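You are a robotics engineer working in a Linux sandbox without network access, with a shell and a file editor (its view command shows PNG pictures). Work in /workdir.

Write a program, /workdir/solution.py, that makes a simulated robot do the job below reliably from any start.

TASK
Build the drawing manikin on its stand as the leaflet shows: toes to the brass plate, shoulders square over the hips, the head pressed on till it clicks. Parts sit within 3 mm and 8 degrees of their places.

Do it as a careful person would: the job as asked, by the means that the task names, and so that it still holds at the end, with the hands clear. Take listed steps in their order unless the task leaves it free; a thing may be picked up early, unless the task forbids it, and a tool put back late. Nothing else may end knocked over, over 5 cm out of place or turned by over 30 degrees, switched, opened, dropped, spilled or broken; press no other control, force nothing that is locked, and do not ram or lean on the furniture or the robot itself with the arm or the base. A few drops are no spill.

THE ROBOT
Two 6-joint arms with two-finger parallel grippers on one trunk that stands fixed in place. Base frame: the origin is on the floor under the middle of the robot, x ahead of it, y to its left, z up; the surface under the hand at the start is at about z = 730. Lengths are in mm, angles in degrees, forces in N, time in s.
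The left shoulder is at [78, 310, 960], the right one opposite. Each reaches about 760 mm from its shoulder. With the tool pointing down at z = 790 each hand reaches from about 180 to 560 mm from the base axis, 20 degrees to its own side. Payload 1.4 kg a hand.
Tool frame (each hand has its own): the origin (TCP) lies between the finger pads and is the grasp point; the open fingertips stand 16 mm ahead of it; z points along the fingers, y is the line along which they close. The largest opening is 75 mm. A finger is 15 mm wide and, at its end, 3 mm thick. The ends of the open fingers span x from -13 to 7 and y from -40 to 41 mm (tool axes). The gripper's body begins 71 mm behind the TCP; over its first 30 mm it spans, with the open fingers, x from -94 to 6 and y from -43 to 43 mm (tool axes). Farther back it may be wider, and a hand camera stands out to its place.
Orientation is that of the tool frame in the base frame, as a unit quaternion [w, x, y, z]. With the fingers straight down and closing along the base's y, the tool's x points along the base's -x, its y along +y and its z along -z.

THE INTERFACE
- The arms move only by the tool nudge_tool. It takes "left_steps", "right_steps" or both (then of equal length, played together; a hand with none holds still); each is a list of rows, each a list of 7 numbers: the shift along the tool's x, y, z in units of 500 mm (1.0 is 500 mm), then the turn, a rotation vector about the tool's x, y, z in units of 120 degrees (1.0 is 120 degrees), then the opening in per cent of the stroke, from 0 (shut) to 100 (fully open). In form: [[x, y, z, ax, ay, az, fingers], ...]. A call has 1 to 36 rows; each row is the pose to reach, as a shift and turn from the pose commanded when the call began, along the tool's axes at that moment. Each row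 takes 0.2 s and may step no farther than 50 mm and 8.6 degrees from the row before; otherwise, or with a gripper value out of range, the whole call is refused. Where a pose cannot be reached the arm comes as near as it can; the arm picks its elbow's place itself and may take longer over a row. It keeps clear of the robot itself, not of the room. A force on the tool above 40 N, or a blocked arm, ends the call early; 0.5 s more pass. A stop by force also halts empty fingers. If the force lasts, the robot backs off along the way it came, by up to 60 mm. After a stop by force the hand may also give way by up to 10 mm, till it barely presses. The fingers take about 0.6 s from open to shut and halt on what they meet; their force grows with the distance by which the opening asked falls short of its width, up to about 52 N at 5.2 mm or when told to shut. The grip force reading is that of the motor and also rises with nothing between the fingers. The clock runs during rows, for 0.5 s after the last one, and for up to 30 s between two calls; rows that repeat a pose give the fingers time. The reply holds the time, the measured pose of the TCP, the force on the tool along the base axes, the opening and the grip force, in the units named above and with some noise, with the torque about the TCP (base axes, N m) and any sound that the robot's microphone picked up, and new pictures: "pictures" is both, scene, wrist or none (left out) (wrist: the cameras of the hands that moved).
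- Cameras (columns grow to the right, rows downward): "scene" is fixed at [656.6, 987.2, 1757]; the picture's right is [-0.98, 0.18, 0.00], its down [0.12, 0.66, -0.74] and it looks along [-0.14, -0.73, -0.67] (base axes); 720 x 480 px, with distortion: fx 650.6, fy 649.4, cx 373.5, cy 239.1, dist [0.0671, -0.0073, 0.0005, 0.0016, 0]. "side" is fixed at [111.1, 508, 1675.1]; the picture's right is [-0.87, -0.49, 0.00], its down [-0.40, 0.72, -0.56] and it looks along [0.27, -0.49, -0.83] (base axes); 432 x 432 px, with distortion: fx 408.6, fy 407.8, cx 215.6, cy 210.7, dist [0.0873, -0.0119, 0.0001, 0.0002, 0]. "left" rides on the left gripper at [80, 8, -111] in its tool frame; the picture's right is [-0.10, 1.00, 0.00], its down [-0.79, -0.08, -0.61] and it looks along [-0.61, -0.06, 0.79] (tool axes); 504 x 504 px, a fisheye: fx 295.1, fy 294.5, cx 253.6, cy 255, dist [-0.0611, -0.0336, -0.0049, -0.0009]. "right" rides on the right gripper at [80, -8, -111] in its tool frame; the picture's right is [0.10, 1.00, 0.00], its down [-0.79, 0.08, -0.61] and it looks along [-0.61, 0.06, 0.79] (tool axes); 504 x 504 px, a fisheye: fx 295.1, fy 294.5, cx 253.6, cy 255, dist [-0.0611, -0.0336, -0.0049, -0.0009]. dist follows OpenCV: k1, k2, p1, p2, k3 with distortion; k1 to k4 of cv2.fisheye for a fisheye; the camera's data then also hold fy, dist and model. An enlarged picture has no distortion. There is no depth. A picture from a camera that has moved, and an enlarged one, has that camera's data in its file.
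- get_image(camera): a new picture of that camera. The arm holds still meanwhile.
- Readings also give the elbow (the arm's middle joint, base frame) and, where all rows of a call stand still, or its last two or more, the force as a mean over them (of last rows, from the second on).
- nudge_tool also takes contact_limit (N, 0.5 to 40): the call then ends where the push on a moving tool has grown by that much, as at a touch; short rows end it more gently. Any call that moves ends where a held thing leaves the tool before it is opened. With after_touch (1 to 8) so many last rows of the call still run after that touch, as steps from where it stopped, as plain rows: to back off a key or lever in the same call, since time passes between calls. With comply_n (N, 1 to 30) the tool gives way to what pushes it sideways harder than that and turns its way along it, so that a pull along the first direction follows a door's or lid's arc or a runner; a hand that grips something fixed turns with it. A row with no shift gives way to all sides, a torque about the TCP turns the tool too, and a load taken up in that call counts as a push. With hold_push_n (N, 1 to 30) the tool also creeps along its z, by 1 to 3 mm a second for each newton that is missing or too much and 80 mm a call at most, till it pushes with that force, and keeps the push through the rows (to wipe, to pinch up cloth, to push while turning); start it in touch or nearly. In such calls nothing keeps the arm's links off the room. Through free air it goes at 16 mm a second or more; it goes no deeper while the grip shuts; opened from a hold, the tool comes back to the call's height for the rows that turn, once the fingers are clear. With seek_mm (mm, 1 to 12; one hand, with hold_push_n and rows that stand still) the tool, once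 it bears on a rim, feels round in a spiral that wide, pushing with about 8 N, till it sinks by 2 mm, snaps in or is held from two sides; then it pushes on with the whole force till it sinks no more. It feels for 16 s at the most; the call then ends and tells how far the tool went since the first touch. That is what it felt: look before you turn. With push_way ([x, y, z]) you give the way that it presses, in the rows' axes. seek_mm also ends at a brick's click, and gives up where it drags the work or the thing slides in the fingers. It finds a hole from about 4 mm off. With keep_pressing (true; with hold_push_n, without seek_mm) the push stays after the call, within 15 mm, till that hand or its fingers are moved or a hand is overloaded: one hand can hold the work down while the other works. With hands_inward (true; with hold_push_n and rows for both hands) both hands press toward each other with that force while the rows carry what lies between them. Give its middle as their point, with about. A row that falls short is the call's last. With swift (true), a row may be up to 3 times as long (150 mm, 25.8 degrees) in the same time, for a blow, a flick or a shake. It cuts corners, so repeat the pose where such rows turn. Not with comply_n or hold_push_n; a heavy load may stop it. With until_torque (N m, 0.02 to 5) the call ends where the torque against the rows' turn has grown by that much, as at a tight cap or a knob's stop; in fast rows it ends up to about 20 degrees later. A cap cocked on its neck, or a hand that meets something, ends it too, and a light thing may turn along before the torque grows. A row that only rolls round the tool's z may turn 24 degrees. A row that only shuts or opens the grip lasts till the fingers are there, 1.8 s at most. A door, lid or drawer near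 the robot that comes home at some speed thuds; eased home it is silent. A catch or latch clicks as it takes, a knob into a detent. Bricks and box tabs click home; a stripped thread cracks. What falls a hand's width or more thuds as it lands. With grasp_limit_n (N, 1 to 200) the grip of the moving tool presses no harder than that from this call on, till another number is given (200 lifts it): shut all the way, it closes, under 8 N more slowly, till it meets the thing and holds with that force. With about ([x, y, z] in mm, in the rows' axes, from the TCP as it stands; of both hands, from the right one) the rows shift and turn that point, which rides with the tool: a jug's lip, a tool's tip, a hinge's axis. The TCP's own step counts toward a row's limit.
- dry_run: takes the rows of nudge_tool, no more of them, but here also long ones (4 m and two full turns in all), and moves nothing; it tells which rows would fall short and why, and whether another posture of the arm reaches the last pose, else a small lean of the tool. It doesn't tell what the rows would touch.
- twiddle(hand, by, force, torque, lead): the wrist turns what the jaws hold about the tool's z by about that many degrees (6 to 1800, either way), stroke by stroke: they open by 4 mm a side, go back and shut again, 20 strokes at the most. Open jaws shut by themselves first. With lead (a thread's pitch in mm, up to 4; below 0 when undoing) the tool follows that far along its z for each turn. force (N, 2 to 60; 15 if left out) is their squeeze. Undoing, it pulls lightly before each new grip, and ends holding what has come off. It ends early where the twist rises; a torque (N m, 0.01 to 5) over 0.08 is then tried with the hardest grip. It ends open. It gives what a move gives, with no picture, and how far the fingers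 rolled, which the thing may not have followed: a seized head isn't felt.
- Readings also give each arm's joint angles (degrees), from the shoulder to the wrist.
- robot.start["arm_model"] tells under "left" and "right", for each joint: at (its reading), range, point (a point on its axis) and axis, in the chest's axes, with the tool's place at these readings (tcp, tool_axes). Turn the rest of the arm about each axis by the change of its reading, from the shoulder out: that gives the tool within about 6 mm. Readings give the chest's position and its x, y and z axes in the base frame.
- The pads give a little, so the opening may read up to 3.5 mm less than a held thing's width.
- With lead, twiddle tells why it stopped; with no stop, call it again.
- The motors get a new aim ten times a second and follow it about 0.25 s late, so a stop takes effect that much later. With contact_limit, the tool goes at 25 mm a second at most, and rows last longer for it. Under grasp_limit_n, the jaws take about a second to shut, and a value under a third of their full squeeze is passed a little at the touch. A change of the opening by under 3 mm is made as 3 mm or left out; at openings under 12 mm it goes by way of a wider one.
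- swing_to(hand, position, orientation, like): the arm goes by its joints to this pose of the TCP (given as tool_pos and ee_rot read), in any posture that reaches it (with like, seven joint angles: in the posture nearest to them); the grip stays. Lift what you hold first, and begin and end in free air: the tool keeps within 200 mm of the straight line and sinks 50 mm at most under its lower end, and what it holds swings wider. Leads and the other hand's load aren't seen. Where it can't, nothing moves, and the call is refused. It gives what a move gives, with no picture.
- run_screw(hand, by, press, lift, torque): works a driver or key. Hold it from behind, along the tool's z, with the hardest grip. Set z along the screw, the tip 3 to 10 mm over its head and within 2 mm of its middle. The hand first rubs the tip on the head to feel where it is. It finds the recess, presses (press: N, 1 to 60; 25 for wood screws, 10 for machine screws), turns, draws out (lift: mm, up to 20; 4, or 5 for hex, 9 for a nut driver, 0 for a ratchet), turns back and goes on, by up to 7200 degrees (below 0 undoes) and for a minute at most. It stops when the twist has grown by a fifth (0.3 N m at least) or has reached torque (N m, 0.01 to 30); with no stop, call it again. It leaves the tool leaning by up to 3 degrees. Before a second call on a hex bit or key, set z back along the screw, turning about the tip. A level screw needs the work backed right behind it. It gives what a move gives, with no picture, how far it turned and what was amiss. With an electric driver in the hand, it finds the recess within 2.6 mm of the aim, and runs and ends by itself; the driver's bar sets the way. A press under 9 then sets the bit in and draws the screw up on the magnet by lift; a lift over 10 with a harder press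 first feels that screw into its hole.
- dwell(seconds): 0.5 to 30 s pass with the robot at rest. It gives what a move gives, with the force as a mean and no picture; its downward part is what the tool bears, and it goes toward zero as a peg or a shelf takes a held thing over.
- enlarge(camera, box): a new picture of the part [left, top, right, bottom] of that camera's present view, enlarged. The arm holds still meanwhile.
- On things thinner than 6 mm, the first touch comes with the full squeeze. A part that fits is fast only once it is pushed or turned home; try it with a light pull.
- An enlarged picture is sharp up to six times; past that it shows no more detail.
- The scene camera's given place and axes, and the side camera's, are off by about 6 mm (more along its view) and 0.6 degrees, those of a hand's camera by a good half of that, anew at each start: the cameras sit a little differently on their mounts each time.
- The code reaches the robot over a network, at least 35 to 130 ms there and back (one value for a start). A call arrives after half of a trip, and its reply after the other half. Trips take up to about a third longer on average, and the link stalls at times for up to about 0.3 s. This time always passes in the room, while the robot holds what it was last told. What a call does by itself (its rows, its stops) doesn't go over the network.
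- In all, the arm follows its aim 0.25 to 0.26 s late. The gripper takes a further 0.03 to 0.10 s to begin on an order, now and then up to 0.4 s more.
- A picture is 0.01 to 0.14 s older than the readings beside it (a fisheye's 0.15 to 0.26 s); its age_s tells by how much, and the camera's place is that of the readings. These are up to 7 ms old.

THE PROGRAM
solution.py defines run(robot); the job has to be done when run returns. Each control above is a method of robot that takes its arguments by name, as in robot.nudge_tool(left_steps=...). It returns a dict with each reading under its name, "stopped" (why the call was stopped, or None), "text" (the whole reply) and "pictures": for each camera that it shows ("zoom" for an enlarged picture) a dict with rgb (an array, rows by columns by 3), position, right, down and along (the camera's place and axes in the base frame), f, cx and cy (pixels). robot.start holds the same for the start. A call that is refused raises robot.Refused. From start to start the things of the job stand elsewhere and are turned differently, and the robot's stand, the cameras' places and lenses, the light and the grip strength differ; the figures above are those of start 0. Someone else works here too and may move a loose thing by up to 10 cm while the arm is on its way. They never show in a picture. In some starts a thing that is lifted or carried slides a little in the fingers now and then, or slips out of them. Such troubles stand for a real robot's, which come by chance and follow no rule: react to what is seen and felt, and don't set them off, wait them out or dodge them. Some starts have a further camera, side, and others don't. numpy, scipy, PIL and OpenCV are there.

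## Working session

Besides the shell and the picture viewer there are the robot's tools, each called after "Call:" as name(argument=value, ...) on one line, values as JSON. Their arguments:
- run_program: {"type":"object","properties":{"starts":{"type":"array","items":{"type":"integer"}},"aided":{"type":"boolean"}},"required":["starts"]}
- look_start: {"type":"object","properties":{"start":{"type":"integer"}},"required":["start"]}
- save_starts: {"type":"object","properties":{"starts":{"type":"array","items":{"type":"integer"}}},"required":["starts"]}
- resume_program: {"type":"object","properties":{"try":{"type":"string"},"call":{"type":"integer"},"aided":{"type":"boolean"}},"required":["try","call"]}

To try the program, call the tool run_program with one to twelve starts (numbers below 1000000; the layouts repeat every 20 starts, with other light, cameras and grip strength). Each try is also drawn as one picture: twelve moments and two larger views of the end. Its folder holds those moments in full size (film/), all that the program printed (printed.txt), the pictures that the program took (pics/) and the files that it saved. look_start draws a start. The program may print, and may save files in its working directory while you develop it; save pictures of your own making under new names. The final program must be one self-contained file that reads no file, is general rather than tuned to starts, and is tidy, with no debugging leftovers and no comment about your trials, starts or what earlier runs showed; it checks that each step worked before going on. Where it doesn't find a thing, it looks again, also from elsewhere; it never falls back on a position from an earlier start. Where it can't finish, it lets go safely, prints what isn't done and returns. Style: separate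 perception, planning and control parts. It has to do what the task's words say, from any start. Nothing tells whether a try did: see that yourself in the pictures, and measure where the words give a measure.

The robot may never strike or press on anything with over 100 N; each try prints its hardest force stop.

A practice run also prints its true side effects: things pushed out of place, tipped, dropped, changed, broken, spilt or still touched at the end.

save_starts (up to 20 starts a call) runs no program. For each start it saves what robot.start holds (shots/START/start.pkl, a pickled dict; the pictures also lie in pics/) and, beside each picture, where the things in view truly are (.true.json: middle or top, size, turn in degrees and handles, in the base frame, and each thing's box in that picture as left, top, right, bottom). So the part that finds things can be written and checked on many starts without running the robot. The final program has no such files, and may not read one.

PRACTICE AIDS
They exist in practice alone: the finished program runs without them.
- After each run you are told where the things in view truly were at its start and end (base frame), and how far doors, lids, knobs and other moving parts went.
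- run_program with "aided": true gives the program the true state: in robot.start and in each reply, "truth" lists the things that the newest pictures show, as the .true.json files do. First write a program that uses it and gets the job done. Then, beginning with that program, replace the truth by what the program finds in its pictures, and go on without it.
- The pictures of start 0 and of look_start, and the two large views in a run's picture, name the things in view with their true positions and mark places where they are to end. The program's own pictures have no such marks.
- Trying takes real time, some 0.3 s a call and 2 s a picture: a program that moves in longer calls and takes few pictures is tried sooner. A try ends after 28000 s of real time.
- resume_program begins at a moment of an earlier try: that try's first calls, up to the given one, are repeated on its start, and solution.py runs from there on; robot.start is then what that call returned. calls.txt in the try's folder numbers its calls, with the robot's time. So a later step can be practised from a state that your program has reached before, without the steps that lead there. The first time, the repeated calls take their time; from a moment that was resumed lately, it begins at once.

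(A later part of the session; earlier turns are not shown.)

```bash
cd /workdir && cat src/f_plan.py
```

```text
# ======================================================================================
# Planning: clearances, routes, grasps and viewpoints.
# ======================================================================================

FAR = 45.0
LINK_RADIUS = 42.0
LIFT, HOVER = 40.0, 22.0
PLATE = np.array([87, -90])  # the front upper edge of the robot's own plate, from a shoulder: x and z
PITCHES = (50, 57, 42, 64, 72, 33, 80, 90, 20, 105, 5, -15, -90, -75, -105)
LOOKOUTS = [((340, 170, 980), 0, 30), ((340, 130, 1000), 25, 25), ((370, 330, 960), -35, 32), ((340, 290, 1020), 0, 30),
            ((300, 60, 930), -15, 20), ((330, 260, 900), 10, 22)]  # for the left hand: place, yaw and pitch


class Trouble(Exception):
    """A step that cannot be done."""


class Slot:
    """A place in the manikin: the kind of part that goes there, and the seats (slot, index) it rests on."""

    def __init__(self, name, kind, *seats, over=0.0):
        self.name, self.kind, self.seats, self.over = name, kind, seats, over
        self.pin = seats[0][0].kind.pin - over if seats else 0
        self.part = None

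    def carrier(self):
        """The part that takes this one along when it moves."""
        below = self.seats[0][0]
        while len(self.seats) > 1 and below.seats:
            below = below.seats[0][0]
        return below.part

    def approach(self):
        """From the seat to where the part is well over its pin."""
        return self.ideal()[:3, 2] * (self.pin + HOVER / 2)

    def ideal(self):
        """Where the part's origin is in a manikin that stands quite straight."""
        if not self.seats:
            return self.part.pose
        frames = [slot.ideal() @ slot.kind.seats[index] @ moved(Z, self.over) for slot, index in self.seats]
        return between(frames[0], frames[-1], 0.5)

    def target(self):
        """Where the part's origin has to be, given where the parts under it are now."""
        frames = [slot.part.pose @ slot.kind.seats[index] @ moved(Z, self.over) for slot, index in self.seats]
        if len(frames) == 1:
            return frames[0]
        base = self.carrier().pose
        first, second = (origin(inv(base) @ T @ moved(Z, self.pin)) for T in frames)
        across = first - second
        return base @ frame((first + second) / 2 - self.pin * Z, Z * np.arctan2(-across[0], across[1]) / RAD)

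    def error(self, part):
        """The part's shift and turn from its place, less any turn that leaves it the same."""
        error = twist(inv(self.target()) @ part.pose)
        error[5] = wrap(error[5], part.kind.period) if part.kind.period else 0
        return error


def sits(error, share=1.0):
    """Whether a part that is so far from its place is within that share of the tolerance."""
    return norm(error[:3]) < 3 * share and norm(error[3:]) < 8 * share


def leaflet():
    """The stand, and the slots in the order in which the leaflet fills them."""
    def pair(name, kind, seats):
        return [Slot(f"{side} {name}", kind, seat) for side, seat in zip(("right", "left"), seats)]

    stand = Slot("stand", STAND)
    shins = pair("shin", SHIN, [(stand, 0), (stand, 1)])
    thighs = pair("thigh", THIGH, [(shin, 0) for shin in shins])
    hips = Slot("hips", HIPS, *[(thigh, 0) for thigh in thighs])
    waist = Slot("waist", WAIST, (hips, 0))
    chest = Slot("chest", CHEST, (hips, 0), over=origin(WAIST.seats[0])[2])
    head = Slot("head", HEAD, (chest, 2))
    arms = pair("upper arm", UPPER_ARM, [(chest, 0), (chest, 1)])
    forearms = pair("forearm", FOREARM, [(arm, 0) for arm in arms])
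    hands = pair("hand", HAND, [(forearm, 0) for forearm in forearms])
    return stand, [*shins, *thighs, hips, waist, chest, head, *arms, *forearms, *hands]


def attitude(yaw, pitch):
    """The tool pointing down, swung forward by pitch and then about the vertical by yaw."""
    return turned(Z, yaw) @ turned(Y, 180 - np.asarray(pitch))


def gripper_skin(width):
    return np.concatenate([PALM.skin] + [shape.skin + side * width / 2 * Y for side, shape in FINGERS.items()])


def link_points(hand, joints):
    """Points along the forearm and the wrist."""
    points = hand.linkage.chain(hand.true_joints(joints))[1]
    shares = np.linspace(0, 1, 6)[:, None]
    return np.concatenate([points[..., 2:3, :] * (1 - shares) + points[..., 3:4, :] * shares, points[..., 4:, :]], -2)


def strain(hand, joints):
    """Grows as joints near their ends, the elbow straightens or the wrist's axes line up."""
    margin = np.minimum(joints - hand.linkage.low, hand.linkage.high - joints)
    return (ramp(margin, 14, 0) ** 2).sum(-1) * 8 + 8 * ramp(joints[..., 2], 65, 25) ** 2 \
        + 6 * ramp(np.abs(joints[..., 4] - 90), 55, 85) ** 2


def repetition(world, tool):
    """Grows the more this pose of a tool is like those that have been tried in vain."""
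    return sum(4 * ramp(norm(difference(tried, tool)), 40, 10) for tried in world.tried)


class Room:
    """What one hand has to keep clear of."""

    def __init__(self, world, hand, without=(), other_at=None):
        self.hand, self.floor = hand, origin(world.board.pose)[2]
        things = [part for part in world.parts if part not in without and part is not hand.held]
        points = [apply(part.pose, part.shape.skin) for part in things]
        self.things = cKDTree(np.concatenate([np.zeros((1, 3)), world.pegs] + points))
        self.back, self.span = world.high[0] + 70, (world.low[1] - 55, world.high[1] + 55)
        self.plate = hand.linkage.points[1, ::2] + PLATE
        other = world.other(hand)
        joints, width, carried = other_at or (other.joints, other.width, other.carried())
        self.links = cKDTree(link_points(other, joints))
        self.gripper = cKDTree(apply(other.tool_at(joints), np.r_[gripper_skin(width), carried]))

    def distance(self, points, radius=0.0, ease=1.0):
        """How far the nearest of these points is from anything, up to FAR; their heights count ease-fold."""
        height = points[:, 2] - self.floor
        bound = FAR + radius
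        return min((height * ease).min(), bound, (self.back + 0.6 * height - points[:, 0]).min(),
                   norm(np.maximum(points[:, ::2] - self.plate, 0)).min(),
                   self.things.query(points, distance_upper_bound=bound)[0].min(),
                   self.gripper.query(points, distance_upper_bound=bound + 10)[0].min() - 10,
                   self.links.query(points[::3], distance_upper_bound=bound + LINK_RADIUS)[0].min() - LINK_RADIUS
                   ) - radius

    def straying(self, joints):
        """How far the hand reaches down beside the parts' area, where other things may stand."""
        points = apply(self.hand.tool_at(joints), PALM.skin)
        beside = np.maximum(self.span[0] - points[:, 1], points[:, 1] - self.span[1])
        return max(np.minimum(beside, self.floor + 170 - points[:, 2]).max(), 0)

    def clearance(self, joints, skin, reaching=False):
        """For each posture of the arm, how far it and these points on its tool are from anything.

        Fingertips that are reaching for a part may come close to the board.
        """
        ease = 1 + 3 * reaching * ramp(skin[:, 2], -20, 10)
        return np.array([min(self.distance(apply(tool, skin), ease=ease), self.distance(links, LINK_RADIUS))
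                         for tool, links in zip(self.hand.tool_at(joints), link_points(self.hand, joints))])


def joint_line(hand, start, stop, spacing):
    """Postures between two, such that the hand goes about that far from one to the next."""
    a, b = hand.linkage.pose(np.array([start, stop]))
    gap = difference(a, b)
    length = max(norm(gap[:3]), 3 * norm(gap[3:]), 3 * np.abs(stop - start).max())
    return np.linspace(start, stop, int(length / spacing) + 2)


def plan_route(world, hand, goal):
    """Postures that lead from the present one to the goal, well clear of everything."""
    room = Room(world, hand)
    skin = np.r_[gripper_skin(hand.width), hand.carried()]
    ends = np.array([hand.joints, goal])
    out = hand.outward
    offsets = np.array([(0, 0, 0), (0, 0, 40), (0, 0, 90), (0, 0, 150), (-50, 0, 30), (-110, 0, 60), (-150, 0, 130),
                        (-30, 70 * out, 40), (-90, 110 * out, 90)], float)
    needs = np.minimum(room.clearance(ends, skin) - 1.5, 24)
    stubs = []
    for end, need in zip(ends, needs):
        vias, miss = hand.solve(frame(offsets) @ hand.tool_at(end), end)
        stubs.append([])
        for via, length in zip(vias[miss < 25], norm(offsets[miss < 25])):
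            clear = room.clearance(joint_line(hand, end, via, 18), skin)
            if clear.min() >= need:
                stubs[-1].append((via, length, clear[-1]))
    pairs = sorted(itertools.product(*stubs), key=lambda pair: pair[0][1] + pair[1][1])
    best, route = 8.0, None
    for (first, _, first_clear), (second, _, second_clear) in pairs:
        if min(first_clear, second_clear) > best:
            clear = room.clearance(joint_line(hand, first, second, 22), skin).min()
            if clear > best:
                best, route = clear, [first, second, goal]
            if best >= 22:
                break
    if route is None:
        raise Trouble(f"the {hand.side} hand finds no clear way")
    return route


class Stance:
    """A way for a hand to stand around a part: where its tool is, and along which line it comes and goes."""

    def __init__(self, grasp, joints, way, width, opening, cost):
        self.grasp, self.joints, self.way = grasp, joints, way
        self.width, self.opening, self.cost = width, opening, cost


def underside(part, pose):
    return apply(pose, part.shape.points)[:, 2].min()


def stances(world, hand, part, pose, lift, grasps, width, most_strain=6):
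    """For each grasp (the tool in the part's frame), the stance around the part at this pose, or None.

    The hand has to reach as well when the part is lifted from there.
    """
    room = Room(world, hand, without=[part])
    room.floor = min(room.floor, underside(part, pose))
    joints, miss = hand.solve(pose @ grasps, hand.home)
    lifted, short = hand.solve(frame(lift) @ pose @ grasps, joints)
    strains = np.maximum(strain(hand, joints), strain(hand, lifted))
    own = cKDTree(part.shape.skin)
    top = part.shape.points[:, 2].max()
    found = [None] * len(grasps)
    for i in np.flatnonzero((np.maximum(miss, short) < 0.5) & (strains < most_strain)):
        options = []
        for opening in np.unique(np.minimum([width + 12, width + 22], STROKE)):
            skin = gripper_skin(opening)
            around = min(room.clearance(joints[i:i + 1], skin, reaching=True)[0],
                         own.query(apply(grasps[i], skin), distance_upper_bound=FAR)[0].min() + 5)
            options.append((around, opening, skin))
        around, opening, skin = max(options, key=lambda option: option[0])
        if around < 3:
            continue
        options = []
        for way in (-(width + 30) * grasps[i, :3, 2], (top - grasps[i, 2, 3] + 25) * Z,
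                    unit(Z - grasps[i, :3, 2]) * (width + 45)):
            backed = frame(np.outer([0.3, 0.65, 1], way)) @ grasps[i]
            path, off = hand.solve(pose @ backed, joints[i])
            if off.max() < 0.5:
                clear = np.minimum(room.clearance(path, skin, reaching=True), [
                    own.query(apply(T, skin), distance_upper_bound=FAR)[0].min() + 6 for T in backed])
                options.append((min(clear.min(), around, 16) + 0.1 * clear[-1], way))
        if options:
            clear, way = max(options, key=lambda option: option[0])
            cost = (strains[i] + 14 * ramp(clear, 20, 4) ** 2 + room.straying(joints[i]) / 8
                    + ((joints[i, 4] - 90) / 60) ** 2 + (joints[i, 0] / 50) ** 2 + repetition(world, pose @ grasps[i]))
            found[i] = Stance(grasps[i], joints[i], way, width, opening, cost)
    return found


def plan_transfer(world, part, start, goal, lift, most_cost, pitches=PITCHES):
    """The hand and its stance around the part that suit best, both for taking it at start and leaving it at goal."""
    kind, best = part.kind, (most_cost,)
    for pitch, hand, (height, depth, width, sides) in itertools.product(pitches, world.hands, kind.grips):
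        depth = max(depth, FINGER_ROWS[-1][0] + 2 + underside(part, start) - apply(start, height * Z)[2])
        penalty = ((pitch - 52) / 20) ** 2 + depth / 12 + 2 * ramp(hand.outward * origin(start)[1], 0, -100)
        if penalty >= best[0]:
            continue
        yaws = np.arange(-180, 180, 15) if sides is None else np.array(sides)
        grasps = moved(Z, height) @ attitude(yaws, pitch) @ frame((2, 0, -depth))
        here = stances(world, hand, part, start, LIFT * Z, grasps, width)
        there = stances(world, hand, part, goal, lift, grasps, width) if any(here) else []
        for (first, pick), (second, place) in itertools.product(zip(yaws, here), zip(yaws, there)):
            if pick and place and (first - second) % (kind.period or 1) == 0:
                best = min(best, (pick.cost + place.cost + penalty, hand, pick), key=lambda option: option[0])
    if len(best) == 1:
        raise Trouble(f"no hand can take the {kind.name} to its place")
    return best[1:]


def plan_mounting(world, part, start, slot, most_cost=np.inf):
    """The transfer to a slot. The wrist can press the head home only if the hand is not too level."""
    pitches = [pitch for pitch in PITCHES if 30 < pitch <= (60 if slot.kind is HEAD else 90)]
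    return plan_transfer(world, part, start, slot.ideal(), slot.approach(), most_cost, pitches)


def free_poses(world, part):
    """Poses in which the part can be left on the board, each where there is most room; upright ones first."""
    others = [apply(other.pose, other.shape.skin) for other in world.parts if other is not part]
    others = cKDTree(np.concatenate([world.pegs] + others)[:, :2])
    places = np.array(list(itertools.product(*map(np.arange, world.low + 20, world.high - 20, (20, 20)))))
    for rest in [*part.kind.standing(45), *part.kind.lying(45)]:
        middle = apply(rest, part.shape.middle)[:2]
        footprint = apply(rest, part.shape.skin[::5])[:, :2] - middle
        room = others.query(places[:, None] + footprint)[0].min(1)
        best = np.argmax(np.minimum(room, 30) - places[:, 0] / 20 - np.abs(places[:, 1]) / 100)
        if room[best] > 12:
            yield world.board.pose @ frame((*places[best] - middle, 0)) @ rest


def plan_fetching(world, part, slot):
    """The hand and stance to take a part with, and a pose to set it down in first if it is awkward where it is."""
    for most_cost in (10, np.inf):
        with contextlib.suppress(Trouble):
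            return *plan_mounting(world, part, part.pose, slot, most_cost), None
        for pose in free_poses(world, part):
            with contextlib.suppress(Trouble):
                hand, stance = plan_transfer(world, part, part.pose, pose, LIFT * Z, most_cost)
                plan_mounting(world, part, pose, slot, most_cost)
                return hand, stance, pose
    raise Trouble(f"no hand can take the {part.kind.name} as it lies")


def plan_placing(world, hand, goal, lift):
    """How to turn the held part about its axis, which leaves it the same, and the hand's stance at the goal."""
    part = hand.held
    spins = np.arange(0, 360, part.kind.period or 15)
    grasps = turned(Z, spins) @ inv(part.pose) @ hand.tool.pose
    found = stances(world, hand, part, goal, lift, grasps, hand.width + 1, most_strain=9)
    if not any(found):
        raise Trouble(f"the {hand.side} hand cannot set the {part.kind.name} down as it holds it")
    return min((pair for pair in zip(spins, found) if pair[1]), key=lambda pair: pair[1].cost)


def plan_hover(hand, tool, seed):
    """The posture with the tool at this pose, or drawn back a little toward the shoulder if that is far to reach."""
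    inward = unit((hand.linkage.points[1] - origin(tool)) * [1, 1, 0])
    joints, miss = hand.solve(moved(inward, np.arange(0, 31, 5)) @ tool, seed)
    return joints[np.argmin(miss + np.maximum(strain(hand, joints), 3))]


def plan_watch(world, hand, spot, across=None, other_at=None, ignore=()):
    """A posture from which the hand's camera sees a spot closely, square to the direction across if one is given."""
    yaw, pitch, distance, lift = (grid.ravel() for grid in np.meshgrid(
        np.arange(-90, 91, 15), (35, 50, 62, 75), (190, 235, 290), (10, 25)))
    turn = attitude(yaw, pitch)
    sight = (turned(Z, yaw) @ turned(Y, lift))[:, :3, 0]
    eye = spot - distance[:, None] * sight
    tools = frame(eye) @ turn @ frame(-origin(hand.camera.rest))
    joints, miss = hand.solve(tools, hand.home)
    seen = (inv(tools @ hand.camera.rest) @ np.r_[spot, 1])[:, :3]
    below = np.arctan2(-seen[:, 1], seen[:, 2]) / RAD
    cost = strain(hand, joints) + distance / 100 + ((below - 12) / 15) ** 2 + lift / 30
    if across is not None:
        cost += 12 * (sight @ unit(across)) ** 2
    room = Room(world, hand, other_at=other_at)
    blinds = Room(world, hand, without=ignore, other_at=other_at)
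    skin = gripper_skin(STROKE)
    best = (np.inf, None)
    for i in np.argsort(cost):
        if miss[i] < 1 and cost[i] < best[0]:
            clear = room.clearance(joints[i:i + 1], skin)[0]
            line = np.linspace(eye[i], spot - 22 * sight[i], 30)
            hidden = min(blinds.things.query(line)[0].min(), blinds.gripper.query(line[:-5])[0].min())
            total = (cost[i] + 6 * ramp(clear, 40, 22) + 5 * ramp(hidden, 16, 3) + room.straying(joints[i]) / 8
                     + repetition(world, tools[i]))
            if clear > 22 and total < best[0]:
                best = (total, joints[i])
    if best[1] is None:
        raise Trouble(f"the {hand.side} hand finds no place to look from")
    return best[1]
```

```bash
cd /workdir && cat src/a_geom.py src/b_model.py
```

```text
import contextlib
import itertools

import cv2
import numpy as np
from scipy.ndimage import minimum_filter
from scipy.spatial import cKDTree
from scipy.spatial.transform import Rotation

# ======================================================================================
# Geometry. Frames are 4x4 matrices, or stacks of them; lengths in mm, angles in degrees.
# ======================================================================================

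RAD = np.pi / 180
X, Y, Z = np.eye(3)
inv = np.linalg.inv


def frame(at=(0, 0, 0), turn=(0, 0, 0)):
    """The frame with this origin and rotation vector."""
    at, turn = np.broadcast_arrays(np.asarray(at, float), np.asarray(turn, float))
    T = np.zeros(at.shape[:-1] + (4, 4))
    T[..., :3, :3] = Rotation.from_rotvec(turn.reshape(-1, 3) * RAD).as_matrix().reshape(at.shape + (3,))
    T[..., :3, 3] = at
    T[..., 3, 3] = 1
    return T


def turned(axis, angle):
    return frame(turn=np.multiply.outer(angle, axis))


def moved(axis, length):
    return frame(np.multiply.outer(length, axis))


def twist(T):
    """Shift and rotation vector of a frame."""
    turn = Rotation.from_matrix(T[..., :3, :3].reshape(-1, 3, 3)).as_rotvec(degrees=True)
    return np.concatenate([T[..., :3, 3], turn.reshape(T.shape[:-2] + (3,))], -1)


def apply(T, points):
    return np.asarray(points, float) @ T[:3, :3].T + T[:3, 3]


def origin(T):
    return T[..., :3, 3]


def norm(v):
    return np.linalg.norm(v, axis=-1)


def unit(v):
    return v / np.maximum(norm(v), 1e-9)[..., None]


def ramp(x, low, high):
    """0 at low, 1 at high."""
    return np.clip((x - low) / (high - low), 0, 1)


def adjoint(T):
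    """Carries a small motion given in frame T into the frame that T is given in."""
    R = T[:3, :3]
    A = np.zeros((6, 6))
    A[:3, :3] = A[3:, 3:] = R
    A[:3, 3:] = np.cross(origin(T), R.T).T * RAD
    return A


def difference(T, goal):
    """Shift and turn, along the base axes, from a frame to a goal."""
    return np.concatenate([origin(goal) - origin(T), twist(goal @ inv(T))[..., 3:]], -1)


def between(T, goal, shares):
    steps = np.multiply.outer(shares, difference(T, goal))
    out = frame(turn=steps[..., 3:]) @ T
    out[..., :3, 3] = origin(T) + steps[..., :3]
    return out


def heading(T):
    return np.arctan2(T[..., 1, 0], T[..., 0, 0]) / RAD


def tilt(T):
    return np.arccos(np.clip(T[..., 2, 2], -1, 1)) / RAD


def wrap(angle, period=360):
    return (angle + period / 2) % period - period / 2


# ======================================================================================
# Models: the shapes of the manikin's parts and of the gripper, and the arm's kinematics.
# ======================================================================================

WOOD, STEEL, WALNUT, BRASS, DARK = range(5)


class Shape:
    """A solid made of lofts, each a stack of closed rings of one material."""

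    def __init__(self, *lofts, spacing=3.5):
        points, edges, sides, normals, centres, materials, skin = [], [], [], [], [], [], []
        self.cells = []
        first_point = first_face = 0
        for rings, material in lofts:
            count, around = rings.shape[:2]
            ends = [np.broadcast_to(ring.mean(0), (1, around, 3)) for ring in (rings[0], rings[-1])]
            capped = np.concatenate([ends[0], rings, ends[1]])
            a, d = capped[:-1], capped[1:]
            b, c = np.roll(a, -1, 1), np.roll(d, -1, 1)
            normal = unit(np.cross(c - a, d - b)).reshape(-1, 3)
            centre = ((a + b + c + d) / 4).reshape(-1, 3)
            point = np.arange(count * around).reshape(count, around)
            face = np.arange((count + 1) * around).reshape(count + 1, around)
            edge = np.c_[np.r_[point.ravel(), point[:-1].ravel()],
                         np.r_[np.roll(point, -1, 1).ravel(), point[1:].ravel()]]
            side = np.c_[np.r_[face[:-1].ravel(), np.roll(face[1:-1], 1, 1).ravel()],
                         np.r_[face[1:].ravel(), face[1:-1].ravel()]]
            convex = ((centre[side[:, 1]] - centre[side[:, 0]])
                      * (normal[side[:, 1]] - normal[side[:, 0]])).sum(1) > -1e-9
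            points.append(rings.reshape(-1, 3))
            edges.append(edge[convex] + first_point)
            sides.append(side[convex] + first_face)
            normals.append(normal)
            centres.append(centre)
            materials.append(np.full(convex.sum(), material))
            skin.append(capped)
            self.cells += [(first_point + i * around, first_point + (i + 2) * around, material)
                           for i in range(count - 1)]
            first_point += point.size
            first_face += face.size
        self.points, self.edges, self.sides, self.normals, self.centres, self.materials = map(
            np.concatenate, (points, edges, sides, normals, centres, materials))
        self.middle = (self.points.max(0) + self.points.min(0)) / 2
        self.skin = np.concatenate([covering(rings, spacing) for rings in skin])


def covering(rings, spacing):
    """Points about evenly spread over a loft."""
    def filled(rows):
        longest = norm(np.diff(rows, axis=0)).max(1)
        return np.concatenate([np.linspace(a, b, int(length / spacing * 2) + 1, endpoint=False)
                               for a, b, length in zip(rows, rows[1:], longest)])

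    rings = filled(rings).swapaxes(0, 1)
    points = filled(np.r_[rings, rings[:1]]).reshape(-1, 3)
    return points[np.unique(np.round(points / spacing), axis=0, return_index=True)[1]]


def loft(profile, material=WOOD, square=2.0, at=np.eye(4), around=28):
    """Rings from rows (z, radius) or (z, half depth, half width); square is the superellipse's power."""
    profile = np.asarray(profile, float)
    angle = (np.arange(around) + 0.5) * 2 * np.pi / around
    x, y = (np.sign(f) * np.abs(f) ** (2 / np.reshape(square, (-1, 1))) for f in (np.cos(angle), np.sin(angle)))
    rings = np.stack([profile[:, 1:2] * x, profile[:, -1:] * y, profile[:, :1] * np.ones(around)], -1)
    return apply(at, rings), material


def ball(centre, radius, low, high, at=np.eye(4)):
    """The slice of a sphere between two heights."""
    angle = np.linspace(*np.arcsin(np.clip((np.array([low, high]) - centre) / radius, -0.995, 0.995)), 8)
    return loft(np.c_[centre + radius * np.sin(angle), radius * np.cos(angle)], at=at)


def pin(seat, length=14):
    return loft([(0, 3), (length - 1.2, 3), (length, 1.8)], STEEL, at=seat, around=16)


def block(sections, material=DARK):
    """Rectangular rings from rows (z, least x, most x, least y, most y)."""
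    return np.array([[(x0, y0, z), (x1, y0, z), (x1, y1, z), (x0, y1, z)]
                     for z, x0, x1, y0, y1 in sections], float), material


class Kind:
    """A kind of part. Its origin is the mouth of its socket, z runs up the socket and x to its back.

    seats: where the next parts' origins come to lie. pin: how far the pins stand out from them.
    period: the turn about z after which it looks the same (0 if round).
    grips: rows (height, how far beyond the TCP its axis lies, width, yaws of the hand or None for any).
    squeeze: how hard it is held (N).
    """

    def __init__(self, name, lofts, seats=(), pin_length=14, period=0, grips=(), squeeze=40):
        self.name, self.seats, self.pin, self.period = name, seats, pin_length, period
        self.grips, self.squeeze = grips, squeeze
        self.shape = Shape(*lofts, *(pin(seat, pin_length) for seat in seats if pin_length))

    def standing(self, step):
        """Its upright poses on level ground, so many degrees apart."""
        return turned(Z, np.arange(0, self.period or 1, step))

    def lying(self, step):
        """Its poses on level ground when it has fallen over: those in which its middle is lowest."""
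        tips = turned(Y, np.arange(70, 111))
        poses = tips @ self.standing(5)[:, None]
        ground = (poses[..., 2, :3] @ self.shape.points.T).min(-1)
        height = poses[..., 2, :3] @ self.shape.skin.mean(0) - ground
        stable = height == minimum_filter(height, (19, 41), mode=("wrap", "nearest"))
        stable &= height < height[:, [0, -1]].min(1, keepdims=True) - 0.12
        poses = moved(Z, -ground[stable]) @ poses[stable]
        return (turned(Z, np.arange(0, 360, step))[:, None] @ poses).reshape(-1, 4, 4)


SHOULDERS = [frame((0, side * 39, 52), (-side * 30, 0, 0)) for side in (1, -1)]
STAND = Kind("stand", [loft([(6, 60), (17.5, 60), (22, 55)], WALNUT, around=64),
                       block([(z, -49, -37, -20, 20) for z in (22, 22.6)], BRASS)],
             seats=[frame((0, side * 18, 22)) for side in (1, -1)], period=360)
SHIN = Kind("shin", [loft([(0, 9), (15.8, 8.9), (22, 7.1), (34.8, 8.2), (57.8, 11.05), (70, 9.65)]),
                     ball(78, 10, 70, 86),
                     loft([(6.2, 3, 6), (7, 4.75, 7.75), (8.7, 5.5, 8.5), (29.4, 5.5, 8.5), (31.1, 4.75, 7.75),
                           (31.9, 3, 6)], square=5, at=frame((0, 0, 5.5), (0, -90, 0)))],
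            seats=[moved(Z, 86)], period=360, grips=[(58, 2, 22, None), (58, 8, 22, None)])
THIGH = Kind("thigh", [loft([(0, 9.4), (30, 12.3), (51.6, 13.4), (62, 11.3)]), ball(68.85, 11.6, 62, 78)],
             seats=[moved(Z, 78)], grips=[(49, 2, 27, None), (49, 8, 27, None)])
HIPS = Kind("hips", [loft([(0, 16.75, 27.9), (3, 18.95, 31.3), (14.1, 19, 31.2), (29.9, 16.5, 27.2), (36, 14.1, 23.1)],
                          square=2.6, around=40)],
            seats=[moved(Z, 36)], pin_length=34, period=180,
            grips=[(17, 4, 63, (0, 180)), (17, 4, 38, (90, -90))])
WAIST = Kind("waist", [loft([(0, 13.1), (4.4, 15.2), (9, 15.9), (13.6, 15.2), (18, 13.1)])],
             seats=[moved(Z, 18)], pin_length=0, grips=[(13, 8, 32, None)])
CHEST = Kind("chest", [loft([(0, 15, 23.7), (26.5, 19.35, 30.05), (47.7, 20.45, 31.9), (58.9, 18, 27.9),
                             (63.9, 11.1, 16.8)], square=2.6, around=40),
                       loft([(63.9, 7.3), (72, 7.3)]),
                       *(ball(0, 11, -11, 8, at=shoulder) for shoulder in SHOULDERS)],
             seats=[shoulder @ moved(Z, 8) for shoulder in SHOULDERS] + [moved(Z, 72)], period=180,
             grips=[(85.5, 7, 6, None)])
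HEAD = Kind("head", [loft([(0, 6.9), (4, 10.4), (16.2, 14.45), (29.5, 16), (36.7, 13.6), (41.4, 9.2), (44, 2.9)])],
            grips=[(30, 6, 32, None)])
UPPER_ARM = Kind("upper arm", [loft([(0, 8.55), (16.8, 9.7), (42.3, 8.05)]), ball(49, 7.9, 42.3, 55)],
                 seats=[moved(Z, 55)], grips=[(32, 4, 19, None)])
FOREARM = Kind("forearm", [loft([(0, 7.66), (14, 8.28), (42, 5.94)])],
               seats=[moved(Z, 42)], grips=[(29, 4, 15, None)])
HAND = Kind("hand", [loft([(0, 6.09), (4.8, 7), (15.85, 6.7)]),
                     loft([(13.85, 2.75, 6.31), (22.2, 5.12, 10.42), (34.16, 5, 10.1), (44, 3.17, 5.61)])],
            period=180, grips=[(33, 4, 10, (90, -90)), (33, 4, 21, (0, 180))], squeeze=14)
PARTS = [SHIN, THIGH, HIPS, WAIST, CHEST, HEAD, UPPER_ARM, FOREARM, HAND]

# The gripper, in the tool's frame. Rows of the finger: z, least x, most x, thickness.
FINGER_ROWS = [(-66, -91.5, 6, 24), (-50, -63.1, 5.9, 23.5), (-35, -43.4, 5.3, 17.9), (-20, -32.3, 6, 10.7),
               (-6, -23.4, 5.5, 6.6), (6, -14.7, 6.2, 4.3), (13, -8.1, 6.8, 2.5), (15.7, -5.7, 4, 2.4)]
FINGERS = {side: Shape(block([(z, x0, x1, *sorted((side * 0.4, side * thick))) for z, x0, x1, thick in FINGER_ROWS]),
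                       spacing=5) for side in (1, -1)}
PALM = Shape(block([(z, -94, 6, -45, 45) for z in (-92, -64)]),
             loft([(-160, 31), (-92, 31)], DARK, at=moved(X, -44), around=12),
             block([(z, -14, 66, -9, 9) for z in (-117, -105)]),
             block([(z, 66, 96, -22, 22) for z in (-127, -97)]), spacing=10)
STROKE, EMPTY = 75.0, 1.5  # the fingers' widest opening, and that under which they hold nothing


class Linkage:
    """The six joints of one arm. Every method also takes stacks of joint angles or frames."""

    MOVING = [0, 1, 3, 4, 5, 6]

    def __init__(self, start, side):
        model = start["arm_model"][side]
        chest = frame(start["chest position"])
        chest[:3, :3] = Rotation.from_matrix(np.transpose(start["chest axes"])).as_matrix()
        self.zero, limits, points, axes = (np.array(model[key], float)[self.MOVING]
                                           for key in ("at", "range", "point", "axis"))
        self.low, self.high = limits.T
        self.points, self.axes = apply(chest, points), unit(axes @ chest[:3, :3].T)
        self.screws = np.zeros((6, 4, 4))
        self.screws[:, :3, :3] = np.cross(np.eye(3), self.axes[:, None])
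        self.screws[:, :3, 3] = np.cross(self.points, self.axes)
        tool = frame(model["tcp"])
        tool[:3, :3] = Rotation.from_matrix(np.transpose(model["tool_axes"])).as_matrix()
        self.tool = chest @ tool

    def chain(self, joints):
        """The tool's frame, and a point on and the direction of each joint's axis."""
        T = np.broadcast_to(np.eye(4), joints.shape[:-1] + (4, 4))
        points, axes = [], []
        for i, screw in enumerate(self.screws):
            points.append(T[..., :3, :3] @ self.points[i] + origin(T))
            axes.append(T[..., :3, :3] @ self.axes[i])
            angle = (joints[..., i] - self.zero[i])[..., None, None] * RAD
            T = T @ (np.eye(4) + np.sin(angle) * screw + (1 - np.cos(angle)) * (screw @ screw))
        return T @ self.tool, np.stack(points, -2), np.stack(axes, -2)

    def pose(self, joints):
        return self.chain(joints)[0]

    def jacobian(self, joints, point=(0, 0, 0)):
        """How a point of the tool shifts and turns, along the base axes, per degree of each joint."""
        T, points, axes = self.chain(joints)
        arm = origin(T @ frame(point))[..., None, :] - points
        return np.concatenate([np.cross(axes, arm) * RAD, axes], -1).swapaxes(-1, -2)

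    def load(self, joints):
        """Roughly the torque (N m) that the arm's own weight puts on each joint."""
        T, points, axes = self.chain(joints)
        masses = np.array([0, 0.45, 0.5, 0.4, 0.35, 0.7])
        centres = points.copy()
        centres[..., 1:3, :] = (points[..., 1:3, :] + points[..., 2:4, :]) / 2
        centres[..., 5, :] = origin(T @ frame((-44, 0, -100)))
        carried = np.triu(np.ones((6, 6))) * masses
        moments = carried @ centres - carried.sum(1)[:, None] * points
        return (np.cross(moments, -9.81e-3 * Z) * axes).sum(-1)

    def solve(self, goal, seed, rounds=25):
        """Joint angles that bring the tool to the goal, and by how much they miss it."""
        joints = np.array(np.broadcast_to(seed, goal.shape[:-2] + (6,)))
        weight = np.array([1, 1, 1, 4, 4, 4])
        for _ in range(rounds):
            error = difference(self.pose(joints), goal) * weight
            if np.abs(error).max() < 2e-3:
                break
            J = self.jacobian(joints) * weight[:, None]
            Jt = J.swapaxes(-1, -2)
            step = np.linalg.solve(Jt @ J + 0.02 * np.eye(6), Jt @ error[..., None])[..., 0]
            step /= np.maximum(np.abs(step).max(-1, keepdims=True) / 20, 1)
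            joints = np.clip(joints + step, self.low, self.high)
        return joints, norm(error)
```

```bash
cd /workdir && cat src/d_belief.py src/e_world.py
```

```text
# ======================================================================================
# Perception 2: one Kalman filter over the parts' poses and the errors of arms and cameras.
# ======================================================================================


class Node:
    """A frame that hangs on a parent: at its rest pose, but for an error that the filter estimates."""

    size = 6

    def __init__(self, parent=None, rest=np.eye(4), shape=None):
        self.parent, self.rest, self.shape = parent, rest, shape
        self.span = slice(0, 0)

    def local(self, error):
        """The pose on the parent, and how it moves with the error."""
        if not len(error):
            return self.rest, np.zeros((6, 0))
        return self.rest @ frame(error[:3], error[3:]), np.eye(6)


class Wrist(Node):
    """The tool as the joints give it, each of them off by an offset and by its sag under load."""

    size = 12

    def __init__(self, linkage):
        super().__init__()
        self.linkage, self.joints = linkage, linkage.zero

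    def local(self, error):
        load = self.linkage.load(self.joints)
        joints = self.joints + error[:6] + error[6:] * load
        T = self.linkage.pose(joints)
        J = np.kron(np.eye(2), T[:3, :3].T) @ self.linkage.jacobian(joints)
        return T, np.c_[J, J * load]


class Belief:
    def __init__(self):
        self.nodes, self.state, self.spread = [], np.zeros(0), np.zeros((0, 0))

    def add(self, node, doubt=None):
        """Takes a node in; without a doubt (standard deviations of its error) it is rigid on its parent."""
        if doubt is not None:
            node.span = slice(len(self.state), len(self.state) + node.size)
            self.state = np.pad(self.state, (0, node.size))
            self.spread = np.pad(self.spread, (0, node.size))
            self.spread[node.span, node.span] = np.diag(np.square(doubt))
        self.nodes.append(node)
        self.refresh()
        return node

    def remove(self, node):
        self.nodes.remove(node)
        self.state = np.delete(self.state, node.span)
        self.spread = np.delete(np.delete(self.spread, node.span, 0), node.span, 1)
        for other in self.nodes:
            if other.span.start > node.span.start:
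                other.span = slice(other.span.start - node.size, other.span.stop - node.size)
        self.refresh()

    @property
    def bodies(self):
        return [node for node in self.nodes if node.shape is not None]

    def refresh(self):
        """Gives each node its pose in the base frame, and its slope: how that moves with the state."""
        done = set()

        def settle(node):
            if node in done:
                return
            done.add(node)
            local, own = node.local(self.state[node.span])
            node.pose, node.slope = local, np.zeros((6, len(self.state)))
            if node.parent is not None:
                settle(node.parent)
                node.pose, node.slope = node.parent.pose @ local, adjoint(inv(local)) @ node.parent.slope
            node.slope[:, node.span] += own

        for each in self.nodes:
            settle(each)

    def fade(self, node, doubt, keep=0.0):
        """Keeps only a share of what is known of a node's error, and tops its doubt up again."""
        keep = np.broadcast_to(keep, node.size)
        self.state[node.span] *= keep
        self.spread[node.span] *= keep[:, None]
        self.spread[:, node.span] *= keep
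        self.spread[node.span, node.span] += np.diag((1 - keep ** 2) * np.square(doubt))
        self.refresh()

    def blur(self, node, doubt):
        """Allows for a motion of the node that was not seen."""
        self.spread[node.span, node.span] += np.diag(np.square(doubt))

    def hang(self, node, parent, rest, doubt):
        node.parent, node.rest = parent, rest
        self.fade(node, doubt)

    def save(self):
        return self.state.copy(), self.spread.copy()

    def restore(self, saved):
        self.state, self.spread = saved[0].copy(), saved[1].copy()
        self.refresh()

    def relative(self, node, other):
        """How a node moves with the state as seen from another, in its own axes."""
        return node.slope - adjoint(inv(node.pose) @ other.pose) @ other.slope

    def doubt(self, node, other):
        slope = self.relative(node, other)
        return np.sqrt(np.abs(np.diag(slope @ self.spread @ slope.T)))

    def fit(self, views, wanted, rounds=5):
        """Lays the wanted bodies' outlines on the pictures' edges; tells how well each of them matches."""
        start, prior = self.state.copy(), self.spread
        for turn in range(rounds):
            found = [contour for view in views for contour in contours(view, self.bodies, wanted)]
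            for contour in found:
                rows = contour.motion()[1] @ self.relative(contour.body, contour.view.camera)
                play = 3 * np.sqrt(np.quantile(((rows @ prior) * rows).sum(1), 0.8))
                shift = contour.best_shift(min(play, 70)) if turn == 0 and play > 7 else (0, 0)
                contour.seek(int(max(3, min(play + 2, 14) * 0.72 ** turn)), shift)
                contour.offset = ((contour.edge - contour.uv - shift) * contour.normal).sum(1)
            for _ in range(3):
                H, g = np.zeros_like(prior), np.zeros_like(start)
                for contour in found:
                    slope = self.relative(contour.body, contour.view.camera)
                    information, pull = evidence(contour)
                    H += slope.T @ information @ slope
                    g += slope.T @ pull
                spread = np.linalg.solve(np.eye(len(start)) + prior @ H, prior)
                self.state = start + spread @ (g + H @ (self.state - start))
                self.refresh()
                for contour in found:
                    contour.offset = ((contour.edge - contour.motion()[0]) * contour.normal).sum(1)
        self.spread = (spread + spread.T) / 2
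        return {body: match([contour for contour in found if contour.body is body]) for body in wanted}


def evidence(contour):
    """What a contour's edges tell about a small motion of its body, as information and pull.

    Stray edges count little, and so do errors that the whole outline shares: a shift or a swelling.
    """
    uv, rows = contour.motion()
    offset = ((contour.edge - uv) * contour.normal).sum(1)
    pixels_per_mm = np.median(norm(rows[:, :3]))
    noise = max(np.hypot(0.35, 0.1 * pixels_per_mm), (contour.reach - 2) / 4)
    weight = contour.clear / (1 + (contour.offset / (1.5 * noise)) ** 2) / noise ** 2 * min(1, 2 / pixels_per_mm)
    rows = np.c_[rows, contour.normal, contour.material != STEEL, contour.material == STEEL]
    H, g = rows.T @ (rows * weight[:, None]), rows.T @ (weight * offset)
    shared = np.hypot([0.1, 0.1, 0.2, 0.5], np.array([0.04, 0.04, 0.05, 0.1]) * pixels_per_mm)
    lean = H[:6, 6:] @ inv(H[6:, 6:] + np.diag(shared ** -2.0))
    return H[:6, :6] - lean @ H[6:, :6], g[:6] - lean @ g[6:]


def match(found):
    """The share of a body's outline that lies on clear edges; little if little of it is in view."""
    hits = [np.zeros(0)]
    for contour in found:
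        near = np.abs(contour.offset) < max(1.5, 0.5 * np.median(norm(contour.motion()[1][:, :3])))
        hits.append((ramp(contour.clear, 0, 0.45) * near)[(contour.material != STEEL) & ~contour.merged])
    hits = np.concatenate(hits)
    return hits.sum() / max(len(hits), 20)


ON_BOARD = np.array([1, 1, 0.1, 0.1, 0.1, 2])
FOUND = np.array([30, 30, 0.1, 0.1, 0.1, 12])
LET_GO = np.array([0.4, 0.4, 3, 1.5, 1.5, 4])
JOSTLED = np.array([0.08, 0.08, 0.05, 0.25, 0.25, 0.6])
IN_HAND = np.array([1.5, 1.5, 1.5, 2.5, 2.5, 2.5])
TOOL_PLAY = np.array([0.7, 0.7, 0.7, 0.25, 0.25, 0.25])
FALLEN = 55  # the tilt from which a part counts as lying


class Part(Node):
    def __init__(self, kind, parent, rest):
        super().__init__(parent, rest, kind.shape)
        self.kind = kind

    def unsure(self, doubt):
        """A doubt that is meant for an upright part, as it fits this one; a round part shows no turn."""
        pose = self.parent.pose @ self.rest
        if tilt(pose) > FALLEN:
            doubt = np.maximum(doubt, min(doubt.max(), 2))
            doubt = np.sqrt(np.kron(np.eye(2), pose[:3, :3].T ** 2) @ doubt ** 2)
        return doubt * [1, 1, 1, 1, 1, self.kind.period > 0]


class Hand:
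    """Where one arm's tool, fingers and camera truly are.

    The readings are the motors'. Pulled by their command, they run ahead of the links: by the gears' flex,
    and in the first joint, which no weight bears on, by its backlash.
    """

    FLEX = np.array([0.055, 0.055, 0.025, 0.03, 0.08, 0.08])
    BACKLASH = 0.15
    TAUT = 0.12

    def __init__(self, belief, start, side):
        self.belief, self.side = belief, side
        self.linkage = Linkage(start, side)
        picture = start["pictures"][side]
        self.lens = Lens(picture)
        self.grey = chroma(picture["rgb"][440:500, 200:300].reshape(-1, 3).mean(0))
        self.wrist = belief.add(Wrist(self.linkage), [1, 1, 1, 1.5, 1.5, 1.5, 0, 0.08, 0.2, 0.5, 0.5, 0])
        self.tool = belief.add(Node(self.wrist, shape=PALM), TOOL_PLAY)
        self.fingers = [belief.add(Node(self.tool, shape=shape)) for shape in FINGERS.values()]
        self.wrist.joints = self.command = self.read(start)
        mount = inv(self.linkage.pose(self.joints)) @ camera_frame(picture)
        self.camera = belief.add(Node(self.tool, mount), [3, 3, 3, 0.35, 0.35, 0.35])
        self.held = None
        self.outward = 1 if side == "left" else -1
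        self.home = self.linkage.solve(frame((340, 290 * self.outward, 1020)) @ turned(Y, 150), self.joints)[0]
        self.take(start)

    @property
    def joints(self):
        return self.wrist.joints

    def read(self, reply):
        """The joint angles, refined by the tool's pose, which is read more finely."""
        coarse = np.array(reply[self.side + "_joint angles"])[Linkage.MOVING]
        T = frame(reply[self.side + "_tool_pos"])
        T[:3, :3] = Rotation.from_quat(np.roll(reply[self.side + "_ee_rot"], -1)).as_matrix()
        weight = 1 / np.array([0.04] * 3 + [0.04] * 3)
        J = self.linkage.jacobian(coarse) * weight[:, None]
        error = difference(self.linkage.pose(coarse), T) * weight
        return coarse + np.linalg.solve(J.T @ J + np.eye(6) / 0.03 ** 2, J.T @ error)

    def take(self, reply):
        """Follows the readings of a reply."""
        motors = self.read(reply)
        self.pull = self.command - motors
        joints = motors - self.FLEX * self.pull
        if abs(self.pull[0]) > self.TAUT:
            joints[0] -= self.BACKLASH * np.sign(self.pull[0])
        else:
            joints[0] = np.clip(self.joints[0], joints[0] - self.BACKLASH, joints[0] + self.BACKLASH)
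        travel = np.abs(joints - self.joints).max()
        self.wrist.joints = joints
        self.width = reply[self.side + "_gripper_width"]
        for finger, side in zip(self.fingers, FINGERS):
            finger.rest = moved(Y, side * self.width / 2)
        self.belief.fade(self.tool, TOOL_PLAY, np.exp(-max(travel - 0.3, 0) / 30))

    def command_for(self, joints, pull):
        """The command that pulls so hard at links that stand at these angles."""
        command = joints + pull * (1 + self.FLEX)
        command[..., 0] += self.BACKLASH * np.clip(pull[0] / self.TAUT, -1, 1)
        return command

    def true_joints(self, joints):
        error = self.belief.state[self.wrist.span]
        return joints + error[:6] + error[6:] * self.linkage.load(joints)

    def tool_at(self, joints):
        return self.linkage.pose(self.true_joints(joints)) @ inv(self.wrist.pose) @ self.tool.pose

    def tool_for(self, seat, height=0.0):
        """Where the tool is when the held part is that high over a seat."""
        return seat @ moved(Z, height) @ inv(self.held.pose) @ self.tool.pose

    def carried(self):
        """Points on what the hand holds, in the tool's frame."""
        if self.held is None:
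            return np.zeros((0, 3))
        return apply(inv(self.tool.pose) @ self.held.pose, self.held.shape.skin)

    def solve(self, goal, seed):
        """The joint readings at which the tool truly is at the goal, and by how much they miss it."""
        joints, miss = self.linkage.solve(goal @ inv(self.tool.pose) @ self.wrist.pose, self.true_joints(seed))
        return 2 * joints - self.true_joints(joints), miss

    def view(self, picture):
        return View(picture, self.camera, self.grey)

    def frame_around(self, points, margin):
        """The square of the camera's picture that holds these points."""
        uv = self.lens.project(apply(inv(self.camera.pose), points))
        low, high = np.clip(uv.min(0), 40, self.lens.size - 40), np.clip(uv.max(0), 40, self.lens.size - 40)
        half = np.clip((high - low).max() / 2 + margin, 42, 190)
        middle = np.clip((low + high) / 2, half, self.lens.size - half)
        return [int(value) for value in np.r_[middle - half, middle + half]]


# ======================================================================================
# Perception 3: the things on the board, and the search for those not yet known.
# ======================================================================================


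class World:
    """All that the program knows of the robot and of the parts."""

    def __init__(self, start):
        self.belief = Belief()
        self.hands = [Hand(self.belief, start, side) for side in ("left", "right")]
        self.board = self.belief.add(Node(None, moved(Z, 738)), [0, 0, 8, 0, 0, 0])
        self.parts, self.pegs = [], np.zeros((0, 3))
        self.low, self.high = np.full(2, -np.inf), np.full(2, np.inf)
        self.tried = []  # the tools' poses in the attempts at the present step

    def other(self, hand):
        return self.hands[hand is self.hands[0]]

    def loose(self, kind):
        return [part for part in self.parts if part.kind is kind and part.parent is self.board]

    def add(self, kind, rest, doubt):
        part = Part(kind, self.board, rest)
        self.parts.append(self.belief.add(part, part.unsure(doubt)))
        return part

    def forget(self, part):
        self.parts.remove(part)
        self.belief.remove(part)

    def fence(self):
        """Marks out the parts' area; behind it stands the leaflet, and beside it may stand other things."""
        places = np.array([origin(part.pose) for part in self.parts])
        self.pegs = np.array([origin(part.pose @ moved(Z, 10)) for part in self.parts if part.kind is not WAIST])
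        self.low, self.high = places[:, :2].min(0), places[:, :2].max(0)

    def displace(self, newcomer):
        """Forgets the loose parts that were thought to be where this one is."""
        skin = cKDTree(apply(newcomer.pose, newcomer.shape.skin))
        for part in [part for kind in PARTS for part in self.loose(kind) if part is not newcomer]:
            if np.mean(skin.query(apply(part.pose, part.shape.skin))[0] < 4) > 0.25:
                self.forget(part)


class Search:
    """Lays silhouettes over those pixels of a view that no known body accounts for."""

    def __init__(self, world, view, fallen):
        self.view, self.camera, self.fallen = view, inv(world.board.pose) @ view.camera.pose, fallen
        free = cv2.dilate(np.uint8(paint(view, world.belief.bodies)[0] >= 0), np.ones((3, 3), np.uint8)) == 0
        cross = cv2.getStructuringElement(cv2.MORPH_CROSS, (3, 3))
        self.signs = {material: np.float32((view.looks[material] + cv2.dilate(view.looks[material], cross) - 1) * free)
                      for material in (WOOD, WALNUT, BRASS)}

    def seeds(self, material):
        """Pixels spread along the middles of the patches of a material."""
        depth = cv2.distanceTransform(np.uint8(self.signs[material] > 0), cv2.DIST_L2, 3)
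        seeds = []
        while depth.max() > 3.5:
            pixel = cv2.minMaxLoc(depth)[3]
            cv2.circle(depth, pixel, int(max(14, 1.5 * depth.max())), 0, -1)
            if self.view.lens.sees(np.array(pixel), 50) and self.within_reach(self.beneath(pixel, 25)):
                seeds.append(np.array(pixel, float))
        return seeds

    def within_reach(self, point):
        return norm(point - origin(self.camera)) < 480 and point[0] > 200 and norm(point[:2]) < 720

    def beneath(self, pixel, height):
        """The point that a pixel shows, if that is so high over the board."""
        eye, ray = origin(self.camera), self.camera[:3, :3] @ self.view.lens.ray(np.array(pixel, float))
        return eye + ray * (height - eye[2]) / min(ray[2], -0.05)

    def settle(self, shape, rest, pixel, reach):
        """Sets a shape down under a pixel and shifts it to where it fits best: score, pose and pixel."""
        middle = apply(rest, shape.middle)
        rest = frame(self.beneath(pixel, middle[2]) - middle) @ rest
        points = apply(inv(self.camera) @ rest, shape.points)
        uv = self.view.lens.project(points)
        scale = 1.25 * norm(points.mean(0)) / self.view.lens.focal[0]
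        uv = uv * scale
        corner = uv.min(0) - 6
        size = np.minimum(uv.max(0) - corner + 6, 300).astype(int)
        crop = np.c_[np.eye(2) * scale, reach - corner]
        scores, weights = [], []
        for material in {cell[2] for cell in shape.cells} - {STEEL}:
            mask = np.zeros(size[::-1], np.uint8)
            for start, stop, _ in (cell for cell in shape.cells if cell[2] == material):
                cv2.fillConvexPoly(mask, hull(uv[start:stop] - corner), 1, shift=3)
            disc = cv2.getStructuringElement(cv2.MORPH_ELLIPSE, (7, 7))
            zones = (mask, 0.25), (mask - cv2.erode(mask, disc), 0.25), (cv2.dilate(mask, disc) - mask, -0.5)
            template = sum(zone * (weight / max(zone.sum(), 1)) for zone, weight in zones)
            window = cv2.warpAffine(self.signs[material], crop, tuple(size + 2 * reach))
            scores.append(cv2.matchTemplate(window, np.float32(template), cv2.TM_CCORR))
            weights.append(np.sqrt(mask.sum() + 1))
        _, score, _, at = cv2.minMaxLoc(np.average(scores, 0, weights))
        pixel = pixel + (np.array(at) - reach) / scale
        return score, frame(self.beneath(pixel, middle[2]) - apply(rest, shape.middle)) @ rest, pixel

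    def guesses(self, kinds, pixel):
        """Ways to explain the patch at a pixel, two at most for a kind: score, kind and pose, the likeliest first."""
        found = []
        for kind in kinds:
            reach = int(max(26, kind.shape.points[:, 1].max()))
            rests = [*kind.standing(20), *(kind.lying(15) if self.fallen and kind in PARTS else [])]
            anchor = pixel
            for _ in range(2):
                rough = sorted((self.settle(kind.shape, rest, anchor, reach) for rest in rests), key=lambda fit: -fit[0])
                anchor = rough[0][2]
            unlike = [fit for fit in rough if norm(difference(fit[1], rough[0][1])[3:]) > 75]
            for _, rest, at in rough[:1] + unlike[:1]:
                score, rest, _ = self.settle(kind.shape, rest, at, 3)
                found.append((score, kind, rest))
        return sorted(found, key=lambda guess: -guess[0])


def recognise(world, view, guesses):
    """The kind and the pose of what an enlarged picture shows, if one of the guesses clearly fits best."""
    saved, trials = world.belief.save(), []
    for score, kind, rest in guesses[:4]:
        if score > max(guesses[0][0] - 0.15, 0.45):
            part = world.add(kind, rest, FOUND)
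            matched = world.belief.fit([view], [part])[part]
            trials.append((matched + score, kind, rest, apply(inv(view.camera.pose) @ part.pose, kind.shape.skin)))
            world.forget(part)
            world.belief.restore(saved)
    if not trials:
        return None
    best, kind, rest, skin = max(trials, key=lambda trial: trial[0])
    rivals = [merit for merit, other, _, points in trials
              if other is not kind or cKDTree(skin).query(points)[0].max() > 6]
    return (kind, rest) if best > max(rivals + [1.25]) + 0.1 else None
```

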